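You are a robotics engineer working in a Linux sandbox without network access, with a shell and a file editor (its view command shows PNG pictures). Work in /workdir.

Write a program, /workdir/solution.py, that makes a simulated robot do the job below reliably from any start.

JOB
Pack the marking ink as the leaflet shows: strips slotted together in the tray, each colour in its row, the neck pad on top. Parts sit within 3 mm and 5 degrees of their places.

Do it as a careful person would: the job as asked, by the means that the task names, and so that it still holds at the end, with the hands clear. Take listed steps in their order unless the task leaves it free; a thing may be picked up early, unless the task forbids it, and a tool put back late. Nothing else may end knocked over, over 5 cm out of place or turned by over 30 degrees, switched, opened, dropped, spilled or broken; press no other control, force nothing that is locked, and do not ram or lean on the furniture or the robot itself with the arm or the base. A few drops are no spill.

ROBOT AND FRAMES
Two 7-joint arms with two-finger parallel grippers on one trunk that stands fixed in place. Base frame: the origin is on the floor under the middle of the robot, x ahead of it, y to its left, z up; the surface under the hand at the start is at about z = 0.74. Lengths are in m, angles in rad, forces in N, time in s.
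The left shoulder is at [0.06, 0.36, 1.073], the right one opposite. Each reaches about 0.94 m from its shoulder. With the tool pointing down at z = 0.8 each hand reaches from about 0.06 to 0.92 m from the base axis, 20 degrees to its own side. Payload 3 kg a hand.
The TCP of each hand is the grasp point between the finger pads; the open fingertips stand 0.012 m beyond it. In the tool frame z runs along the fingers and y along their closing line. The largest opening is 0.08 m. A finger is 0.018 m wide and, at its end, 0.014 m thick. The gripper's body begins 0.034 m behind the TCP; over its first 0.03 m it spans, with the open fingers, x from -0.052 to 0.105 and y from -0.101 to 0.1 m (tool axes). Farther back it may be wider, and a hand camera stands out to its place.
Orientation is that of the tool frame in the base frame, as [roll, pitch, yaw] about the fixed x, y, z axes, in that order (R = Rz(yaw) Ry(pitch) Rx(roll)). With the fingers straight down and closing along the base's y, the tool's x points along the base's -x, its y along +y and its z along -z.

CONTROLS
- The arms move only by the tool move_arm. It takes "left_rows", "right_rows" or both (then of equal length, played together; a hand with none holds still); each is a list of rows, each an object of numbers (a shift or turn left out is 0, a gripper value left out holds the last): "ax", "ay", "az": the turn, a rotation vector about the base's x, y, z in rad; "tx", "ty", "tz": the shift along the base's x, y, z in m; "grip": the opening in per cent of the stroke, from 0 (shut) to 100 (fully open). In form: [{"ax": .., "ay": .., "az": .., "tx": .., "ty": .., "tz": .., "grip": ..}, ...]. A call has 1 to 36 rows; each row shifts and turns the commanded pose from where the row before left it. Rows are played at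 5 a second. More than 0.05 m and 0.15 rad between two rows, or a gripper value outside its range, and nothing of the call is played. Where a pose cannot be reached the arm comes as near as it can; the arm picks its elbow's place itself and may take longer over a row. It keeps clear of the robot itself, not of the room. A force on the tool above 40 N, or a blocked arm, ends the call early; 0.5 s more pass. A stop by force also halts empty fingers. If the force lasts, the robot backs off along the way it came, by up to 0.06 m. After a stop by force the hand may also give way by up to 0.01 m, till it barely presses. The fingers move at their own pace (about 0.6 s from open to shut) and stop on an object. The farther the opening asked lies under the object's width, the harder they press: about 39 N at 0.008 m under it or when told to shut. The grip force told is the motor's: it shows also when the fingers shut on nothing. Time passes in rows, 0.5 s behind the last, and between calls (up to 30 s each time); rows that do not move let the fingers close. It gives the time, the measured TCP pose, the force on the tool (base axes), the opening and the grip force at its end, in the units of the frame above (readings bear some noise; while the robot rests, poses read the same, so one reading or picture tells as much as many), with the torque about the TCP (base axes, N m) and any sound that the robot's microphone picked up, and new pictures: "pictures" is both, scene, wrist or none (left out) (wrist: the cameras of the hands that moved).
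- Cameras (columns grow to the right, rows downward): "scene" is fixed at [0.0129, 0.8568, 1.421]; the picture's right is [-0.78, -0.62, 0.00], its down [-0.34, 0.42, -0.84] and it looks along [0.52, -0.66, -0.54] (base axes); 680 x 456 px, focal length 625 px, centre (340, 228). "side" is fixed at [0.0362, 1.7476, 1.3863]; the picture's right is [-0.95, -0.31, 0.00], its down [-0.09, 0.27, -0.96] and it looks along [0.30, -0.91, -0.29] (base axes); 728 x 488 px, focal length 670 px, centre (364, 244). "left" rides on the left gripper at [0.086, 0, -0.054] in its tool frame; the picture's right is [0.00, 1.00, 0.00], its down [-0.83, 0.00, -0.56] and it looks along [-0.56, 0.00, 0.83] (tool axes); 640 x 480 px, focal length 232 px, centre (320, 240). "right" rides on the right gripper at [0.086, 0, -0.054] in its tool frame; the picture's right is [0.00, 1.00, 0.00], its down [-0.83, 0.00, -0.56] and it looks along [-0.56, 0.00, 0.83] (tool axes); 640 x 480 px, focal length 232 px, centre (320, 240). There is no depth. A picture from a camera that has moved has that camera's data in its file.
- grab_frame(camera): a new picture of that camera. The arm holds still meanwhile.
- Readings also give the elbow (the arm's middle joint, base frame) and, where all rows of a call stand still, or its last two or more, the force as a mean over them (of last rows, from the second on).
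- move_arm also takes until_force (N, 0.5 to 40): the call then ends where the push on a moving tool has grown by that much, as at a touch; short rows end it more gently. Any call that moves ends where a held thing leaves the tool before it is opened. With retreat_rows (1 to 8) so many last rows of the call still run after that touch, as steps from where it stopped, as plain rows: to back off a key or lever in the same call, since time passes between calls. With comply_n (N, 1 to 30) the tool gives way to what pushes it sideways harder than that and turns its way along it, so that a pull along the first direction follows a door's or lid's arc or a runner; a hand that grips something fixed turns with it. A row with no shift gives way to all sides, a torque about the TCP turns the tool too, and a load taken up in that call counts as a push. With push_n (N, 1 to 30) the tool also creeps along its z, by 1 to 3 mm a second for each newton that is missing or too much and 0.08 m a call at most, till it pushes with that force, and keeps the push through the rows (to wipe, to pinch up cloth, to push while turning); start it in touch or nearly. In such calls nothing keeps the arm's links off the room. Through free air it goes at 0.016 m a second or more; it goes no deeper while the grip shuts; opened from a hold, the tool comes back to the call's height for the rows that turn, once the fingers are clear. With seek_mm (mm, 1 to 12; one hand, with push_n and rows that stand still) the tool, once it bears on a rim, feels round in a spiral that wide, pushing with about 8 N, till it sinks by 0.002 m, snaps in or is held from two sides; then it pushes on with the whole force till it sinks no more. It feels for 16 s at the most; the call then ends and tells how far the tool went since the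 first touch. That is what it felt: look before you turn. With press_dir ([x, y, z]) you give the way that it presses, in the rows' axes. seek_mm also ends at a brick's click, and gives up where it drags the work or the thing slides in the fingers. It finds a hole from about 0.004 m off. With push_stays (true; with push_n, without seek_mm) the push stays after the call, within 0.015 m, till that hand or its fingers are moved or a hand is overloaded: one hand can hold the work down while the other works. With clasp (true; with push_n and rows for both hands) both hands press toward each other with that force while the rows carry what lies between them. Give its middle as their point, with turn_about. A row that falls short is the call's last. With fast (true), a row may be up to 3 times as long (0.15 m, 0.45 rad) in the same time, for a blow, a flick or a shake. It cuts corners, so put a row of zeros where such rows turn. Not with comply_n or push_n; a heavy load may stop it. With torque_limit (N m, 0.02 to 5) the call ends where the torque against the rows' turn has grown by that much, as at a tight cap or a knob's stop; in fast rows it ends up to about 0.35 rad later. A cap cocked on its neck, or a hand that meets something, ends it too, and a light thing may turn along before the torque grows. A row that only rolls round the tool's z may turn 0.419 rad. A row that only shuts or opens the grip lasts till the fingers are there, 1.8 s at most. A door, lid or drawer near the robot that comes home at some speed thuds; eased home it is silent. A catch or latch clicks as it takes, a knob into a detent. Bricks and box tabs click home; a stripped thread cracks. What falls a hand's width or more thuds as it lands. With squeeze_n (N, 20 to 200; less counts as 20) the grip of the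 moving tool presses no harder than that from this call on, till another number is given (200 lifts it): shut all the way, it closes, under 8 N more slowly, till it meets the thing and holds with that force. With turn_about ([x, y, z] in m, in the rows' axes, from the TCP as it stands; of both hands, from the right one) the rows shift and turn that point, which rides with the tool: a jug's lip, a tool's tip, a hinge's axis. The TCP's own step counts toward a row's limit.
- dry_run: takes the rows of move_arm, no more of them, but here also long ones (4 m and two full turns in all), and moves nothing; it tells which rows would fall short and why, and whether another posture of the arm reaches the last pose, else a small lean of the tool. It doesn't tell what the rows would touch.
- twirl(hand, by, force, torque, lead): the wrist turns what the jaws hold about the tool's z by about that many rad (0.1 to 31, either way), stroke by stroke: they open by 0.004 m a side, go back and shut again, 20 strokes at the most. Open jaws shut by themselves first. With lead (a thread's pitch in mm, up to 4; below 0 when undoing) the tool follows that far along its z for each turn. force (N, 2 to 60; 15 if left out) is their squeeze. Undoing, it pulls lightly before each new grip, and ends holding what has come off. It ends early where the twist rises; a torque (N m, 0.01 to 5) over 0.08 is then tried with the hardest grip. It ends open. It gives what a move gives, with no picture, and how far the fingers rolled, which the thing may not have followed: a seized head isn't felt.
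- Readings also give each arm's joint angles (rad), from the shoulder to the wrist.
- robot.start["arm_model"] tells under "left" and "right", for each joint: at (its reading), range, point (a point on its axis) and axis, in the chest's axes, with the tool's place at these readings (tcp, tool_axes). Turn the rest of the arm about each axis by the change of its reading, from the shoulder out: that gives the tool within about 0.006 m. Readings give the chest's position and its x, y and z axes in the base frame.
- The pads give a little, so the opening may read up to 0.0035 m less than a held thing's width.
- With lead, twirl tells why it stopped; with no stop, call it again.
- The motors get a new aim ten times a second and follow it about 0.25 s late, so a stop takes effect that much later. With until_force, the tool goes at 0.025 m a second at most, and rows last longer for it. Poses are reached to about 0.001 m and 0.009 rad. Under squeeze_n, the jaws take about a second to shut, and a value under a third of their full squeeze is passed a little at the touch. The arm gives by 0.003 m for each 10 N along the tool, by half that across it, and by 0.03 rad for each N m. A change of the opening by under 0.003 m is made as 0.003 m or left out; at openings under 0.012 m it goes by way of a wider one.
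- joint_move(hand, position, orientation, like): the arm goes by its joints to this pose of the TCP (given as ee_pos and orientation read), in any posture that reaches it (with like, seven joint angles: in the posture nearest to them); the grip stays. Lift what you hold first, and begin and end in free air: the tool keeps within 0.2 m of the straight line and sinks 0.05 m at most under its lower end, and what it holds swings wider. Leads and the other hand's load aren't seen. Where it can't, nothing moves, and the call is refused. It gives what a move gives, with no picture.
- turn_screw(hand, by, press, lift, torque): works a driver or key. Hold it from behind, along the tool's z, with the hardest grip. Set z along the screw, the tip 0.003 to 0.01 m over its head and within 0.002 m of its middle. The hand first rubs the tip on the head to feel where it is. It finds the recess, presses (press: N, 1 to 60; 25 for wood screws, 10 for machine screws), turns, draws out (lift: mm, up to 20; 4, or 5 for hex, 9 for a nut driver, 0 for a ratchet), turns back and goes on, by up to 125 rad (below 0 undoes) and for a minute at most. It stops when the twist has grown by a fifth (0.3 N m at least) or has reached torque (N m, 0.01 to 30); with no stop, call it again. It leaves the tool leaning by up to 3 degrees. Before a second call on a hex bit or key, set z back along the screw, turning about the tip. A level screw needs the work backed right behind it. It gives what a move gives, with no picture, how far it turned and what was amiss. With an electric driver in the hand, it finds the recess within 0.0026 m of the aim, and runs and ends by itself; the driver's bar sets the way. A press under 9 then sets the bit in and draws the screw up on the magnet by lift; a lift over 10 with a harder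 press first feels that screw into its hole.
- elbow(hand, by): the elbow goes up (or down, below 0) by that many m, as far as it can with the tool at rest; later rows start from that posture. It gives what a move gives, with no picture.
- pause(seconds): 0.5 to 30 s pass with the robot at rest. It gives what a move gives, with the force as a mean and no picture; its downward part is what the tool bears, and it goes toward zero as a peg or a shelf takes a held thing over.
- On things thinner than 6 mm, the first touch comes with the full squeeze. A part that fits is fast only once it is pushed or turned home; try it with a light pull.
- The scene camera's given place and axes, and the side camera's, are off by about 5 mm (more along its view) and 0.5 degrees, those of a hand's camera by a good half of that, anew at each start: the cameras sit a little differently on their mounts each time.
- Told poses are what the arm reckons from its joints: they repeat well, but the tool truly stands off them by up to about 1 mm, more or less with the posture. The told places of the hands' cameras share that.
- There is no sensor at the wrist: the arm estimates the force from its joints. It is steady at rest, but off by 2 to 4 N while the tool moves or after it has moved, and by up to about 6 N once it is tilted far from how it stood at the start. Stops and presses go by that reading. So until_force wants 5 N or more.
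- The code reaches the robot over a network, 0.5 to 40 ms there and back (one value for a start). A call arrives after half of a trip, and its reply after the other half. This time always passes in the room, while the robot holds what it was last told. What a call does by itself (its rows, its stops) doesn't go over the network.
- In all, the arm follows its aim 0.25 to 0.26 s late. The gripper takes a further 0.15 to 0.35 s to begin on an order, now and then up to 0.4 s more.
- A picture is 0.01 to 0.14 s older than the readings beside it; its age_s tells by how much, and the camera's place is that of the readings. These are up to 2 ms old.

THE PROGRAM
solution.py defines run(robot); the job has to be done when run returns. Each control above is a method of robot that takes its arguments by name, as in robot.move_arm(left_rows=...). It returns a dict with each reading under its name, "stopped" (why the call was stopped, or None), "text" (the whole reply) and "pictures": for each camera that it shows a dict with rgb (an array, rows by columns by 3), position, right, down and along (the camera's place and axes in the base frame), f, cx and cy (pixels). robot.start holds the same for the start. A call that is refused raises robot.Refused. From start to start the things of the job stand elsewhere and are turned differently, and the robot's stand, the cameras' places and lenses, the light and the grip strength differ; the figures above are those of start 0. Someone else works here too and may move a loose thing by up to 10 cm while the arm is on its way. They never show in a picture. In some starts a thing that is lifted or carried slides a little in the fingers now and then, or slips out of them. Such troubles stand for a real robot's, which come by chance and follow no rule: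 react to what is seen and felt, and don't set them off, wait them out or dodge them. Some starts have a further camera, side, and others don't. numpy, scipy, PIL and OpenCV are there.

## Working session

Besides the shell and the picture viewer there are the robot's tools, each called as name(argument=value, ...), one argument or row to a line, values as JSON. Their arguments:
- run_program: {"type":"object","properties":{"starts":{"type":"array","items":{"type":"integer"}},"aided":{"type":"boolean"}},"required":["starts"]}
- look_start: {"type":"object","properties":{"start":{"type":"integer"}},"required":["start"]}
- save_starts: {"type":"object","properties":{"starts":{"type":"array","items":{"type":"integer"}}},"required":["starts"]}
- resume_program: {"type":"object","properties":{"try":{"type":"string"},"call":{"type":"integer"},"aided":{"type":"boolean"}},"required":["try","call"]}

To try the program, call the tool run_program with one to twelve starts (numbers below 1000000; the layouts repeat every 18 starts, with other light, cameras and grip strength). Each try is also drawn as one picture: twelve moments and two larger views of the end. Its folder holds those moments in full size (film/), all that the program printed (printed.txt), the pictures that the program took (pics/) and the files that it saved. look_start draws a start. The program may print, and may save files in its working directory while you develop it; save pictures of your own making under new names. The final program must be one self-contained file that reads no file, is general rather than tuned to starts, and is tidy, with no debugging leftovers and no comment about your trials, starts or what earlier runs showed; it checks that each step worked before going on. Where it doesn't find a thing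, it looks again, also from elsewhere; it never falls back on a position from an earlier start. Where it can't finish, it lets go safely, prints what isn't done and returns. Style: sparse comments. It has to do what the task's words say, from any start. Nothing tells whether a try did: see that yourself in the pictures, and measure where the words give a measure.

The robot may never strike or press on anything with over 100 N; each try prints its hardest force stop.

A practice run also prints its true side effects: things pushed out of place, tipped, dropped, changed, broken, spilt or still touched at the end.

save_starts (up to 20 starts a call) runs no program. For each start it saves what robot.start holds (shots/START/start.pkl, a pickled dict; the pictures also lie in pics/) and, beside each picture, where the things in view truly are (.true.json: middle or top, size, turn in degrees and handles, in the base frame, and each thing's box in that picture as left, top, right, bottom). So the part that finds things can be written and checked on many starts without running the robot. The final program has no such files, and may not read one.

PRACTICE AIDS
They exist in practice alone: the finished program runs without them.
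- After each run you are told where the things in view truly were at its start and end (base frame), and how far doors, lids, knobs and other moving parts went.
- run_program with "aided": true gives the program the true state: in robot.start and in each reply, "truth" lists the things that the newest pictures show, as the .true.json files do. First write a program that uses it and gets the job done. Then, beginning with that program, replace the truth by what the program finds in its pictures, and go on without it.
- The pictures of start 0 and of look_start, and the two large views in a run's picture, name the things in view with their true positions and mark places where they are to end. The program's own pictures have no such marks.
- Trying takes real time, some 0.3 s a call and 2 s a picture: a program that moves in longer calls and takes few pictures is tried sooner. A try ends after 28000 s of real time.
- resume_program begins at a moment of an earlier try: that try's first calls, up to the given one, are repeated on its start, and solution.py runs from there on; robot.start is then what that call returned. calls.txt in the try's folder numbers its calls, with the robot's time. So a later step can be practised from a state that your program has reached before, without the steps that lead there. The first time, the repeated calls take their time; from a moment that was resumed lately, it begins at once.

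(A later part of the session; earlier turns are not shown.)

```bash
cd /workdir && wc -l src/*.py && cat src/a_geom.py src/b_things.py
```

```text
   95 src/a_geom.py
  245 src/b_things.py
  332 src/c_see.py
  185 src/d_hand.py
  220 src/e_job.py
  524 src/f_job.py
  118 src/z_debug.py
 1719 total
"""Pack the marking ink: divider strips, bottles by colour, neck pad. Sees with the wrist cameras only."""
import collections
import copy
import itertools

import cv2
import numpy as np
from scipy import ndimage
from scipy.spatial import Delaunay, cKDTree
from scipy.spatial.transform import Rotation

TABLE = 0.74
PITCH = 0.047
RIM = 0.07
STRIP_HEIGHT = 0.066
BOTTLE_HEIGHT = 0.096
INKS = ("black", "blue", "red", "green")
PARTS = {"long strip": 2, "short strip": 3, **{ink + " bottle": 3 for ink in INKS}, "neck pad": 1}
DOWN = np.diag([-1.0, 1.0, -1.0])


class Trouble(Exception):
    """A step did not work; it may be tried again."""


class Stuck(Trouble):
    """No way to go on is known."""


# ---------------------------------------------------------------- geometry

def wrap(angle):
    return (angle + np.pi) % (2 * np.pi) - np.pi


def ramp(x, zero, one):
    return np.clip((x - zero) / (one - zero), 0, 1)


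def frame(position=(0, 0, 0), turn=(0, 0, 0)):
    T = np.eye(4)
    T[:3, :3] = Rotation.from_rotvec(turn).as_matrix()
    T[:3, 3] = position
    return T


def flat(x, y, z, yaw=0.0):
    return frame((x, y, z), (0, 0, yaw))


def tool(position, yaw=0.0, lean=0.0, roll=0.0):
    """Fingers down; at yaw 0 the camera is on the robot's side, and lean tips the fingers away from it."""
    T = frame(position)
    T[:3, :3] = Rotation.from_euler("ZYX", [yaw, -lean, roll]).as_matrix() @ DOWN
    return T


def moved(T, dx=0.0, dy=0.0, dz=0.0):
    return frame((dx, dy, dz)) @ T


def apply(T, points):
    return np.asarray(points) @ T[:3, :3].T + T[:3, 3]


def inverse(T):
    return np.linalg.inv(T)


def twist(T):
    return np.r_[T[:3, 3], Rotation.from_matrix(T[:3, :3]).as_rotvec()]


def heading(T):
    return np.arctan2(T[1, 0], T[0, 0])


def apart(A, B):
    return np.linalg.norm(A[:3, 3] - B[:3, 3])


def grid(xs, ys, zs):
    return np.array(list(itertools.product(xs, ys, zs)), float)


def lathe(profile, count=24):
    a = np.linspace(0, 2 * np.pi, count, endpoint=False)
    return np.vstack([np.c_[r * np.cos(a), r * np.sin(a), np.full(count, z)] for r, z in profile])


def border(hx, hy, z, step):
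    xs, ys = (np.linspace(-h, h, int(2 * h / step) + 2) for h in (hx, hy))
    return np.vstack([grid(xs, (-hy, hy), [z]), grid((-hx, hx), ys[1:-1], [z])])


# ---------------------------------------------------------------- the things

# The tool's pose in the thing's frame, its cost, and the openings: on the thing, to take it and to let it go.
# Its use: "pack" serves for all, "stand" not in the tray, "hold" not for putting down, "lift" only for picking up.
Grasp = collections.namedtuple("Grasp", "T cost width wide narrow use", defaults=["pack"])


class Thing:
    """A rigid thing. parts: convex point sets that make its outline; marks: (tint, points, weight)
    that a coarse search scores; hull: points that the hands keep clear of; turns: its symmetry;
    slack: how far a fit may move it; entry: how far it slides in to its place; room: how much
    free table it needs round its middle; astray: it does not stand as it should."""
    parts = marks = hull = grasps = ()
    astray = False
    yaws = np.radians(np.arange(0, 180, 3))
    turns = (0, np.pi)
    slack = (.05, .05, 0, 0, 0, .5)
    lie = np.eye(4)
    T = None

    @property
    def xy(self):
        return self.T[:2, 3]

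    @property
    def middle(self):
        return apply(self.T, (self.hull.min(0) + self.hull.max(0)) / 2)

    @property
    def bulk(self):
        return np.vstack([self.hull, *self.parts])

    def at(self, T):
        other = copy.copy(self)
        other.T = T
        return other

    def judged(self, points, eye):
        """Which points of the outline can be relied on when seen from the eye."""
        return np.ones(len(points), bool)

    def rims(self, eye):
        """Points on the edges of its holes as seen from the eye, and the edges' directions."""
        return np.zeros((2, 0, 3))

    def variants(self, T):
        return [T @ flat(0, 0, 0, turn) for turn in self.turns]

    def like(self, T, former):
        """The pose, among those that look like T, that is turned most like the former one."""
        return T if former is None else max(self.variants(T), key=lambda V: np.trace(V[:3, :3].T @ former[:3, :3]))


class Tray(Thing):
    name, tint = "tray", "card"
    parts = [grid((-.0965, .0965), (-.073, .073), (0, RIM))]
    marks = [("tray", border(.090, .067, RIM, .03), 1), ("tray", border(.090, .067, 0, .03), 1),
             ("tray", border(.106, .083, RIM, .03), -.7), ("tray", border(.106, .083, 0, .03), -.3)]
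    hull = np.vstack([border(.0965, .073, z, .008) for z in (.01, .03, .05, RIM)])

    def covers(self, point):
        return np.all(abs(apply(inverse(self.T), point)[:2]) < (.0965, .073))


class Pad(Thing):
    name, tint, entry, room = "neck pad", "card", .03, .13
    holes = grid(PITCH * (np.arange(4) - 1.5), PITCH * (np.arange(3) - 1), [.004])
    parts = [grid((-.0965, .0965), (-.073, .073), (0, .004))] + [
        grid((s * .0935, s * .0965), (-.073, .073), (0, .0297)) for s in (-1, 1)]
    marks = [("card", grid(PITCH * (np.arange(5) - 2) * .96, (-.067, -.0235, .0235, .067), [.004]), 1),
             ("card", grid(PITCH * (np.arange(3) - 1), PITCH * (np.arange(3) - 1), [.004]), .5),
             ("card", holes, -1.2), ("card", grid(np.linspace(-.08, .08, 5), (-.082, .082), [.004]), -.3)]
    face = grid((-.0935, .0935), (-.073, .073), [.004])[[0, 1, 3, 2]]
    hull = np.vstack([border(.0965, .073, .004, .01), grid((-.095, .095), np.linspace(-.072, .072, 19), [.03])])
    # By a flap, where the inner finger will come down between two caps.
    grasps = [Grasp(tool((.095, y, .023), yaw, lean), 2 * abs(lean), .003, .018, .0125)
              for lean in (0, -.15, .15, -.3) for y in (-PITCH / 2, PITCH / 2) for yaw in (-np.pi / 2, np.pi / 2)]

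    def judged(self, points, eye):
        """On the tray only the near edges of the holes stand out."""
        if self.astray or self.T is None or self.T[2, 3] < TABLE + RIM / 2:
            return super().judged(points, eye)
        return np.all(abs(points[:, :2]) < (.09, .07), 1) & (points[:, 2] > 0)

    def rims(self, eye):
        out = np.tile(lathe([(.0154, 0)], 16), (len(self.holes), 1))
        points = np.repeat(self.holes, 16, 0) + out
        points[((eye - points) * out).sum(1) < 0, 2] = 0
        return points, np.cross((0, 0, 1), out)


class Strip(Thing):
    tint, entry = "card", STRIP_HEIGHT

    def __init__(self, long, slot=None):
        self.name, self.slot = "long strip" if long else "short strip", slot
        self.half = half = .0915 if long else .068
        faces = (-.0015, .0015)
        self.parts = [np.vstack([grid((-half, half), faces, (.006, STRIP_HEIGHT - .006)),
                                 grid((.0035 - half, half - .0035), faces, (0, STRIP_HEIGHT))])]
        self.hull = grid(np.linspace(-half, half, 24), [0], np.linspace(0, STRIP_HEIGHT, 6))
        self.face = grid((-half, half), [0], (0, STRIP_HEIGHT))[[0, 1, 3, 2]]
        self.gaps = grid((-PITCH, 0, PITCH) if long else (-PITCH / 2, PITCH / 2), [0],
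                         .033 + np.linspace(.003, .026, 8) * (1 if long else -1))
        self.grasps = [Grasp(tool((x, 0, STRIP_HEIGHT - depth), 0, lean), 2 * abs(lean) + 30 * abs(x), .003, .016, .014)
                       for x in ((0, -.0235, .0235, -.06, .06) if long else (0, -PITCH, PITCH))
                       for lean, depth in ((0, .009), (-.15, .008), (.12, .006), (-.3, .005), (-.4, .004))]
        # For a strip that has fallen: by its faces anywhere round its border, or else by both long edges.
        along = np.linspace(.011 - half, half - .011, 5)
        for lean in np.arange(-5, 7) * np.pi / 6:
            x, z = -np.sign(round(np.sin(lean), 1)), np.sign(round(np.cos(lean), 1))
            spots = grid([x * along[-1]] if x else along, [0], .033 + .022 * np.array([z] if z else (-1, 0, 1)))
            self.grasps += [Grasp(tool(spot, 0, lean), 3, .003, .016, .014, "hold") for spot in spots]
        for x, side, lean in itertools.product(along, (-1, 1), (0, -.4, .25)):
            T = frame((x, 0, .033), (side * np.pi / 2, 0, 0)) @ tool((0, 0, .009 * abs(np.sin(lean)) + .0005), 0, lean)
            self.grasps.append(Grasp(T @ frame((0, 0, -.012)), 5 + 2 * abs(lean), STRIP_HEIGHT, .08, .08, "lift"))

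    def lying(self):
        """The way that will point up once it lies flat, the height of its middle then, spots along
        its middle plane to press on, and the ways in which it can be dragged."""
        spots = apply(self.T, grid(np.linspace(-1, 1, 5) * (self.half - .016), [0], (.016, .033, .05)))
        return self.T[:3, 1] * np.sign(self.T[2, 1]), .0015, spots, lathe([(1, 0)], 16)

    def rims(self, eye):
        if abs(eye[1]) < .35 * np.linalg.norm(eye):
            return super().rims(eye)
        toward = np.array([0, np.sign(eye[1]), 0])
        out = np.repeat([(1, 0, 0), (-1, 0, 0)], len(self.gaps), 0)
        return np.tile(self.gaps, (2, 1)) + .0018 * out + .0015 * toward, np.cross(toward, out)


class Rack(Thing):
    name, tint = "strip rack", "brown"
    yaws = np.radians(np.arange(0, 360, 3))
    turns = (0,)
    stand = [grid((-.0695, .0695), (-.1, .1), (0, .012))] + [
        grid((s * .0605, s * .0685), (-.1, .1), (0, .032)) for s in (-1, 1)]
    hull = np.vstack([border(.0685, .1, .032, .008), grid(np.linspace(-.05, .05, 7), np.linspace(-.1, .1, 13), [.012])])

    slots = [flat(0, .04 * k, .012) for k in range(-2, 3)]

    def __init__(self):
        self.strips = [Strip(k > 2, slot) for k, slot in enumerate(self.slots)]

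    @property
    def vacant(self):
        return [self.T @ slot for slot in self.slots if all(apart(slot, strip.slot) > .01 for strip in self.strips)]

    @property
    def parts(self):
        return self.stand + [apply(strip.slot, strip.parts[0]) for strip in self.strips]

    @property
    def marks(self):
        return [("brown", border(.062, .094, .01, .03), 1), ("brown", border(.08, .112, .01, .03), -.7),
                ("rack", border(.064, .094, .03, .03), .5), ("tray", grid((-.04, 0, .04), (-.06, 0, .06), [.03]), -1)] + [
            ("card", apply(strip.slot, grid(np.linspace(-1, 1, 5) * (strip.half - .008), [0], [.058])), .14)
            for strip in self.strips]


class Bottle(Thing):
    entry, room, yaws = STRIP_HEIGHT, .035, [0.0]
    turns = np.radians(np.arange(0, 360, 7.5))
    parts = [lathe([(.019, 0), (.02, .002), (.02, .052), (.0185, .058), (.015, .0625), (.0095, .0655)]),
             lathe([(.0095, .065), (.0095, .078)]), lathe([(.012, .077), (.012, BOTTLE_HEIGHT)])]
    hull = lathe([(.02, 0), (.02, .018), (.02, .036), (.02, .055), (.012, .08), (.012, BOTTLE_HEIGHT)], 12)
    # By the cap, or last by the body. The steep leans are for far bottles and for those that lie.
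    grasps = [Grasp(tool((0, 0, .088), 0, lean) @ frame((0, 0, -.005 * (abs(lean) > 1.3))), 2 * abs(lean), .024, .038, .032)
              for lean in (0, .12, -.15, -.3, -.42, -.6, .6, -.8, .8, 1, -1.2, 1.2, -1.35, 1.35, -1.57, 1.57)]
    grasps += [Grasp(tool((0, 0, z), 0, lean) @ frame((0, 0, -.005)), 2 * abs(lean), .04, .054, .048, "stand")
               for z, lean in ((.035, -1.57), (.035, 1.57), (.012, -2), (.012, -2.3))]

    def __init__(self, ink, T=None):
        self.T, self.tint, self.name = T, ink, ink + " bottle"
        self.marks = [(ink, lathe([(.007, .095)], 6), 1), (ink, lathe([(.013, .055)], 6), 1),
                      (ink, lathe([(.024, .095)], 10), -.8), (ink, lathe([(.032, .055)], 10), -.7)]

    @property
    def upright(self):
        return self.T is None or self.T[2, 2] > .99

    @property
    def slack(self):
        return .05, .05, 0, 0, 0, 0 if self.upright else .5

    @property
    def astray(self):
        return not self.upright or self.T is not None and self.T[2, 3] > TABLE + .002

    def lying(self):
        axis = self.T[:3, 2]
        up, way = (0, 0, 1) - axis[2] * axis, axis * (1, 1, 0)
        up, way = (v / max(np.linalg.norm(v), 1e-6) for v in (up, way))
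        return up, .02, apply(self.T, grid([0], [0], (.015, .04))), [] if self.upright else [way, -way]

    def judged(self, points, eye):
        """The pale label hides the outline of the body, and from above that of the foot too."""
        return (points[:, 2] > .048) | (points[:, 2] < .004) & (np.hypot(*eye[:2]) > .47 * eye[2])


def tipped(tilt, height):
    """The pose of a bottle that is tilted by that angle, with its shoulder at that height over the origin."""
    return frame((0, 0, height), (0, tilt, 0)) @ frame((0, 0, -.055))


class FallenBottle(Bottle):
    """What the search looks for when a bottle no longer stands on the table."""
    yaws = np.radians(np.arange(0, 360, 15))
    lies = [tipped(np.radians(tilt), height) for tilt, height in (
        (90, .02), (90, .045), (90, .09), (90, .12), (65, .045), (65, .095), (30, .065), (30, .11), (0, .065), (0, .125))]

    def __init__(self, ink, lie):
        super().__init__(ink)
        self.lie = lie
        self.marks = [(name, apply(lie, grid([0], ys, zs)), weight) for name, ys, zs, weight in (
            (ink, [0], (.06, .07, .08, .09), 1), (ink, (-.012, .012), [.052], .8), (ink, [0], [.115], -.4),
            (ink, (-.024, .024), (.075, .09), -.8), ("bare", (-.01, .01), (.003, .02, .035), -.4))]


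def on_sheet(us, vs):
    """Points of the leaflet, which leans back by 30 degrees; u to its reader's right, v up the slant."""
    return np.array([(v * .5, -u, v * .866) for u in us for v in vs])


class Leaflet(Thing):
    """Known by its 'from above' panel, whose middle is at u = 0."""
    name, tint = "leaflet", "print"
    yaws = np.radians(np.arange(-60, 61, 4))
    turns = (0,)
    rows = [on_sheet([u], (.0305, .0525, .0745)) for u in (-.033, -.011, .011, .033)]
    parts = [on_sheet((-.045, .045), (.019, .087))]
    marks = [("ink", np.vstack(rows), 1.5), ("card", on_sheet((-.022, 0, .022), (.0415, .0635)), .7),
             ("print", on_sheet((-.04, -.02, 0, .02, .04), (.024, .082)), .5),
             ("print", on_sheet((-.053, .053), (.0305, .0525, .0745)), -1),
             ("print", on_sheet((-.03, 0, .03), (.011, .095)), -1)]
    hull = on_sheet(np.linspace(-.315, .113, 36), np.linspace(0, .31, 28))


class Place:
    """Where a part belongs, in the tray's frame."""

    def __init__(self, name, at):
        self.name, self.at, self.part = name, at, None
```

```bash
cd /workdir && cat src/c_see.py
```

```text
# ---------------------------------------------------------------- seeing

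def finger_parts(opening):
    """The two fingers in the tool frame, with some margin."""
    parts = []
    for side in (-1, 1):
        for sections in (((.013, 0, .015), (-.013, 0, .017)), ((-.008, .004, .018), (-.036, .008, .04))):
            parts.append(np.vstack([grid((-.011, .011), side * (opening / 2 + np.array([inner, outer])), [z])
                                    for z, inner, outer in sections]))
    return parts


class Mount:
    """How a hand's camera truly sits, relative to its told place."""

    def __init__(self):
        self.T = np.eye(4)
        self.swell = 0.0


class View:
    def __init__(self, picture, mount, tool_pose, opening):
        self.mount, self.tool, self.opening = mount, tool_pose, opening
        u, _, vt = np.linalg.svd(np.c_[picture["right"], picture["down"], picture["along"]])
        self.told = frame(picture["position"])
        self.told[:3, :3] = u @ vt
        self.f = picture["f"]
        self.centre = np.array([picture["cx"], picture["cy"]]) - .5
        rgb = cv2.GaussianBlur(np.asarray(picture["rgb"], np.float32), (0, 0), .7)
        self.size = rgb.shape[:2]
        upper = rgb[:self.size[0] * 5 // 8:4, ::4].reshape(-1, 3)
        pale = upper.min(1)
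        low, high = np.percentile(pale, [80, 97])
        self.rgb = rgb / np.median(upper[(pale >= low) & (pale <= high)], 0)
        self.tints, self.traced = {}, []
        hand = [apply(tool_pose, p) for p in finger_parts(opening)]
        blind = cv2.dilate(self.paint(hand), np.ones((13, 13), np.uint8))
        blind[int(self.project(apply(tool_pose, [(.031, 0, -.034)]))[0, 1]):] = 1
        self.free = 1 - blind.astype(np.float32)

    @property
    def T(self):
        return self.told @ self.mount.T

    def project(self, points):
        q = apply(inverse(self.T), points)
        return self.centre + self.f * q[:, :2] / np.maximum(q[:, 2:], .01)

    def paint(self, parts):
        mask = np.zeros(self.size, np.uint8)
        for part in parts:
            cv2.fillConvexPoly(mask, cv2.convexHull((self.project(part) * 8).round().astype(np.int32)), 1, 8, 3)
        return mask

    def behind(self, parts):
        """The same view without the pixels that these parts cover."""
        other = copy.copy(self)
        other.free = self.free * (1 - cv2.dilate(self.paint(parts), np.ones((9, 9), np.uint8)))
        return other

    def tint(self, name):
        """How much each pixel looks like the named material, 0 to 1."""
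        if not self.tints:
            r, g, b = cv2.split(np.log(self.rgb + .03))
            warm, light = r - g, (r + g + b) / 3
            chroma, hue = np.hypot(warm, g - b), np.arctan2(g - b, warm)

            def hued(degrees, width, strength):
                off = np.degrees(abs(wrap(hue - np.float32(np.radians(degrees)))))
                return ramp(chroma, .6 * strength, strength) * ramp(off, 1.4 * width, width)

            t = dict(card=hued(57, 20, .28), red=hued(3, 18, .55), green=hued(150, 25, .32), blue=hued(-115, 25, .4),
                     black=ramp(chroma, .2, .12) * ramp(light, -.45, -.8),
                     rack=hued(18, 24, .17) * ramp(chroma, .6, .45) * ramp(light, -.4, -.7),
                     bare=ramp(chroma, .2, .12) * ramp(light, -.65, -.4))
            t["pale"] = t["bare"] * ramp(light, -.45, -.3)
            t["tray"] = t["card"] * ramp(warm, .25, .3)
            t["brown"] = np.minimum(t["card"] + t["rack"], 1)
            t["ink"] = t["red"] + t["green"] + t["blue"]
            t["print"] = 1 - t["bare"]
            self.tints.update(t)
        return self.tints[name]

    def lines(self):
        """The straight edges beside card: the ends of the longer ones, and a picture of their doubled angles."""
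        if not self.traced:
            light = np.clip(80 * np.log(self.rgb[..., 1:].mean(2) + .05) + 230, 0, 255).astype(np.uint8)
            ends = cv2.createLineSegmentDetector(0, 1.0, .6, 1.0).detect(light)[0]
            ends = np.zeros((0, 2, 2)) if ends is None else ends.reshape(-1, 2, 2)
            along, middle = ends[:, 1] - ends[:, 0], ends.mean(1)
            card = np.maximum(*(sample(self.tint("card"), middle + side * square(along)) for side in (-2.5, 2.5)))
            length = np.linalg.norm(along, axis=1) * (card > .5) * (sample(self.free, middle) > .9)
            field = np.zeros((*self.size, 2), np.float32)
            for k in np.argsort(length)[np.sum(length < 12):]:
                cv2.line(field, *(8 * ends[k]).round().astype(int).tolist(), doubled(along[k]).tolist(), 4, 8, 3)
            self.traced += [ends[length > 20], field]
        return self.traced

    def rays(self, uv):
        return np.concatenate([(uv - self.centre) / self.f, np.ones_like(uv[..., :1])], -1) @ self.T[:3, :3].T

    def read(self, name, points):
        """The tint at these points, and whether each is in sight."""
        uv = self.project(points)
        return sample(self.tint(name), uv), sample(self.free, uv) > .9

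    def outline(self, thing, T):
        """Points along the thing's outline in this view: in its own frame, in pixels, and outward normals."""
        world = [apply(T, part) for part in thing.parts]
        covered, eye = self.paint(world).astype(np.float32), (inverse(T) @ self.T)[:3, 3]
        rims, ways = thing.rims(eye)
        found = [np.c_[rims, square(self.project(apply(T, rims + .01 * ways)) - self.project(apply(T, rims)))]]
        for part, points in zip(thing.parts, world):
            uv = self.project(points)
            ring = cv2.convexHull(uv.astype(np.float32), returnPoints=False)[:, 0]
            ring = np.r_[ring, ring[0]]
            along = np.diff(uv[ring], axis=0)
            length = np.maximum(np.linalg.norm(along, axis=1), 1e-6)
            ends = np.r_[0, np.cumsum(length)]
            at = np.arange(1, ends[-1], max(2.5, ends[-1] / 500))
            k = np.searchsorted(ends, at) - 1
            share = ((at - ends[k]) / length[k])[:, None]
            own, normal = part[ring[k]] * (1 - share) + part[ring[k + 1]] * share, square(along[k])
            found.append(np.c_[own, normal][sample(covered, self.project(apply(T, own)) + 2.2 * normal) < .2])
        own, normal = np.split(np.vstack(found), [3], axis=1)
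        points = apply(T, own)
        uv = self.project(points)
        keep = thing.judged(own, eye) & (apply(inverse(self.T), points)[:, 2] > .02)
        keep &= (sample(self.free, uv + 3 * normal) > .9) & (sample(self.free, uv - 3 * normal) > .9)
        return own[keep], uv[keep], normal[keep]

    def edges(self, thing, uv, normal, reach):
        """For each outline point: how far out the thing's edge lies (nan if none), and whether bare
        table shows where the thing should be."""
        steps = np.arange(-reach - 3, reach + 3.01, .5)
        spots = uv[:, None] + normal[:, None] * steps[:, None]
        colour, tint = sample(self.rgb, spots), sample(self.tint(thing.tint), spots)
        steps = steps[6:-6]
        slope = np.linalg.norm(colour[:, 2:] - colour[:, :-2], axis=2)
        before, here, after = slope[:, 4:-6], slope[:, 5:-5], slope[:, 6:-4]
        inside = np.max([tint[:, k:k - 12] for k in range(4)], 0)
        change = inside - np.minimum(tint[:, 9:-3], tint[:, 10:-2])
        if thing.astray and thing.tint == "card":
            change = np.maximum(change, inside * ramp(here, .02, .06))
        peak = (here >= before) & (here >= after) & (change > .45) & (here > .02)
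        score = peak * change * np.sqrt(here) * (1 - .4 * abs(steps) / reach)
        k, i = score.argmax(1), np.arange(len(uv))
        a, b, c = before[i, k], here[i, k], after[i, k]
        offset = steps[k] + .25 * (c - a) / np.maximum(2 * b - a - c, 1e-6)
        bare = sample(self.tint("bare"), uv - 2 * normal) > .6
        return np.where(score[i, k] > 0, offset, np.nan), bare


def sample(image, uv):
    if len(uv) > 30000:
        return np.concatenate([sample(image, part) for part in np.array_split(uv, 2)])
    spots = np.asarray(uv, np.float32).reshape(len(uv), -1, 2) if len(uv) else np.zeros((1, 1, 2), np.float32)
    values = cv2.remap(image, spots, None, cv2.INTER_LINEAR, borderValue=0)[:len(uv)]
    return values.reshape(uv.shape[:-1] + image.shape[2:])


def square(along):
    """Unit normals of these directions in a picture."""
    return along[:, ::-1] * (1, -1) / np.maximum(np.linalg.norm(along, axis=1, keepdims=True), 1e-9)


def doubled(along):
    """Unit vectors at twice the angle of these directions, so that opposite ones become alike."""
    angle = 2 * np.arctan2(along[..., 1], along[..., 0])
    return np.stack([np.cos(angle), np.sin(angle)], -1)


def spread(edges):
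    """Five points along each of these edges, which are pairs of points."""
    return edges[:, :1] + (edges[:, 1:] - edges[:, :1]) * np.linspace(.1, .9, 5)[:, None]


class Match:
    """A fitted pose; hits: outline points that agree; share: their part of those in sight; clash: the
    part that lies over bare table instead."""

    def __init__(self, T, hits, total, bare):
        self.T, self.hits = T, hits
        self.share, self.clash = hits / max(total, 1), bare / max(hits + bare, 1)

    @property
    def good(self):
        return self.hits >= 20 and self.share > .35 and self.clash < .27 and self.share - self.clash > .2

    @property
    def merit(self):
        return (self.share - self.clash) * self.hits ** .3


def fit(thing, views, T, slack=None, about=None, reaches=(10, 6, 3, 2, 2), mount=None):
    """Move T till the thing's outline lies on the edges in the views. slack: how far it may be off, along
    and round the axes of about. With mount, that camera's seat and the swell of its edges are fitted too."""
    start = F = frame(T[:3, 3]) if about is None else about
    link = inverse(F) @ T
    prior = np.r_[slack or thing.slack, (.004,) * 3 + (.006,) * 3 + (.3,) if mount else (0,) * 7]
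    free = prior > 0
    for reach in reaches:
        rows, errors, limits, total, bare = [], [], [], 0, 0
        for view in views:
            own, uv, normal = view.outline(thing, F @ link)
            offset, empty = view.edges(thing, uv, normal, reach)
            ok, seen = np.isfinite(offset), inverse(view.T) @ F
            limit = .7 + .0003 * view.f / apply(seen @ link, own)[:, 2]
            total += len(own)
            bare += np.sum(empty & ~(abs(offset) < limit + .3))
            p, normal = apply(link, own[ok]), normal[ok]
            q = apply(seen, p)
            g = view.f / q[:, 2:] * np.c_[normal, -(normal * q[:, :2]).sum(1) / q[:, 2]]
            h = g @ seen[:3, :3]
            camera = np.c_[-g, -np.cross(q, g), np.ones(len(q))] * (view.mount is mount)
            rows.append(np.c_[h, np.cross(p, h), camera])
            errors.append(offset[ok] - view.mount.swell)
            limits.append(limit[ok])
        J, e = np.vstack(rows)[:, free], np.concatenate(errors)
        sofar = np.r_[twist(inverse(start) @ F), (*twist(mount.T), mount.swell) if mount else (0,) * 7][free]
        stiff, x = 1 / prior[free] ** 2, np.zeros(free.sum())
        for scale in (reach, reach / 2, reach / 4, reach / 5):
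            w = 1 / (1 + ((e - J @ x) / scale) ** 2) ** 2
            H = J.T @ (J * w[:, None]) + np.diag(stiff)
            x = np.linalg.solve(H, J.T @ (w * e) - stiff * sofar)
        step = np.zeros(13)
        step[free] = x
        F = F @ frame(step[:3], step[3:6])
        if mount:
            mount.T = mount.T @ frame(step[6:9], step[9:12])
            mount.swell += step[12]
    return Match(F @ link, int(np.sum(abs(e - J @ x) < np.concatenate(limits))), total, bare)


def search(thing, views, area, count, cell=.004):
    """Likely poses of the thing on the table, best first, from tints seen at its marks."""
    edge = int(.16 / cell)
    corner = np.array(area)[:, 0] - edge * cell
    shape = (np.diff(area)[:, 0] / cell).astype(int) + 1
    maps = {}

    def layer(name, height):
        if (name, height) not in maps:
            total, weight = 0, .3
            for view in views:
                plane = inverse(view.T)[:3] @ [[0, cell, corner[0]], [cell, 0, corner[1]], [0, 0, TABLE + height], [0, 0, 1]]
                lens = np.array([[view.f, 0, view.centre[0]], [0, view.f, view.centre[1]], [0, 0, 1]])
                both = np.dstack([view.tint(name) * view.free, view.free])
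                both = cv2.warpPerspective(both, lens @ plane, tuple(int(n) for n in shape[::-1] + 2 * edge),
                                           flags=cv2.INTER_LINEAR | cv2.WARP_INVERSE_MAP)
                rows, columns = np.indices(both.shape[:2])
                ahead = plane[2] @ (0, 0, 1) + plane[2, 0] * columns + plane[2, 1] * rows > .03
                total, weight = total + both[..., 0] * ahead, weight + both[..., 1] * ahead
            maps[name, height] = cv2.GaussianBlur((total / weight).astype(np.float32), (0, 0), .6)
        return maps[name, height]

    best, turned = np.full(shape, -9, np.float32), np.zeros(shape)
    for yaw in thing.yaws:
        score = np.zeros(shape, np.float32)
        for name, points, weight in thing.marks:
            for x, y, height in apply(flat(0, 0, 0, yaw), points):
                i, j = edge + round(x / cell), edge + round(y / cell)
                score += layer(name, round(height * 200) / 200)[i:i + shape[0], j:j + shape[1]] * (weight / len(points))
        turned[score > best] = yaw
        best = np.maximum(best, score)
    poses = []
    while len(poses) < count and best.max() > .3:
        i, j = np.unravel_index(best.argmax(), shape)
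        poses.append(flat(*(corner + cell * (edge + np.array([i, j]))), TABLE, turned[i, j]) @ thing.lie)
        cv2.circle(best, (int(j), int(i)), int(.025 / cell), 0, -1)
    return poses


def support(edges, views, known):
    """How well lines show along each of these edges in space; nil where it belongs to the known things."""
    total, weight = 0, 1
    for view in views:
        uv = view.project(edges.reshape(-1, 3)).reshape(-1, 2, 2)
        spots, way = spread(uv), doubled(uv[:, 1:] - uv[:, :1])
        seen = sample(view.free, spots)
        total = total + (seen * ramp((sample(view.lines()[1], spots) * way).sum(2), .8, .97)).mean(1)
        weight = weight + seen.mean(1)
    gap = np.minimum(known.query(spread(edges), distance_upper_bound=.02)[0], .02).mean(1)
    return np.sqrt(total / weight) * ramp(gap, .005, .01)


def borders(faces):
    return np.stack([faces, np.roll(faces, 1, -2)], -2).reshape(-1, 2, 3)


def strange_edges(views, known, allowed, count=60):
    """Edges of card in space that belong to no known thing, from the lines in pairs of views."""
    edges = [np.zeros((0, 2, 3))]
    for a, b in itertools.permutations(views, 2):
        if .04 < apart(a.T, b.T) < .35:
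            rays, others, base = a.rays(a.lines()[0]), b.rays(b.lines()[0]), (b.T - a.T)[:3, 3]
            normals = np.cross(others[:, 0], others[:, 1])
            depth = (normals @ base)[:, None, None] / (np.einsum("jc,ikc->jik", normals, rays) + 1e-12)
            ends = depth[..., None] * rays
            middle, length = ends.mean(2) - base, np.linalg.norm(ends[:, :, 1] - ends[:, :, 0], axis=2)
            between = (np.cross(others[:, :1], middle) * np.cross(middle, others[:, 1:])).sum(2) > 0
            ends = a.T[:3, 3] + ends[between & (length > .028) & (length < .2) & np.all(abs(depth - .275) < .225, 2)]
            edges.append(ends[allowed(ends.reshape(-1, 3)).reshape(-1, 2).all(1)])
    edges, chosen = np.concatenate(edges), []
    score = support(edges, views, known) * np.linalg.norm(edges[:, 1] - edges[:, 0], axis=1) ** .125 if len(edges) else []
    while len(chosen) < count and np.any(score):
        chosen += [edges[score.argmax()], edges[score.argmax(), ::-1]]
        for edge in chosen[-2:]:
            score[abs(edges - edge).max((1, 2)) < .009] = 0
    return chosen


def card_poses(thing, views, known, allowed, count=8):
    """Likely poses of a flat thing: its face is swung about each strange edge, with a corner at the edge's start."""
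    middle, sides = thing.face.mean(0), np.linalg.norm(thing.face[[1, 3]] - thing.face[0], axis=1)
    faces, poses = [np.zeros((0, 4, 3))], []
    for start, end in strange_edges(views, known, allowed, 120):
        along = (end - start) / np.linalg.norm(end - start)
        across = lathe([(1, 0)], 72)[:, :2] @ np.linalg.svd(along[None])[2][1:]
        for x, y in (np.broadcast_arrays(u * sides[0], v * sides[1]) for u, v in ((along, across), (across, along))):
            faces.append(start - .003 * along + np.stack([0 * x, x, x + y, y], 1))
    faces = np.concatenate(faces)
    faces = faces[allowed(faces.reshape(-1, 3)).reshape(-1, 4).all(1)]
    score = support(borders(faces), views, known).reshape(-1, 4).mean(1) if len(faces) else np.zeros(1)
    while len(poses) < count and score.max() > .3:
        face = faces[score.argmax()]
        turn = Rotation.align_vectors(face - face.mean(0), thing.face - middle)[0].as_rotvec()
        poses.append(frame(face.mean(0), turn) @ frame(-middle))
        score[np.linalg.norm(faces[:, :, None] - face, axis=3).min(2).max(1) < .015] = 0
    return poses
```

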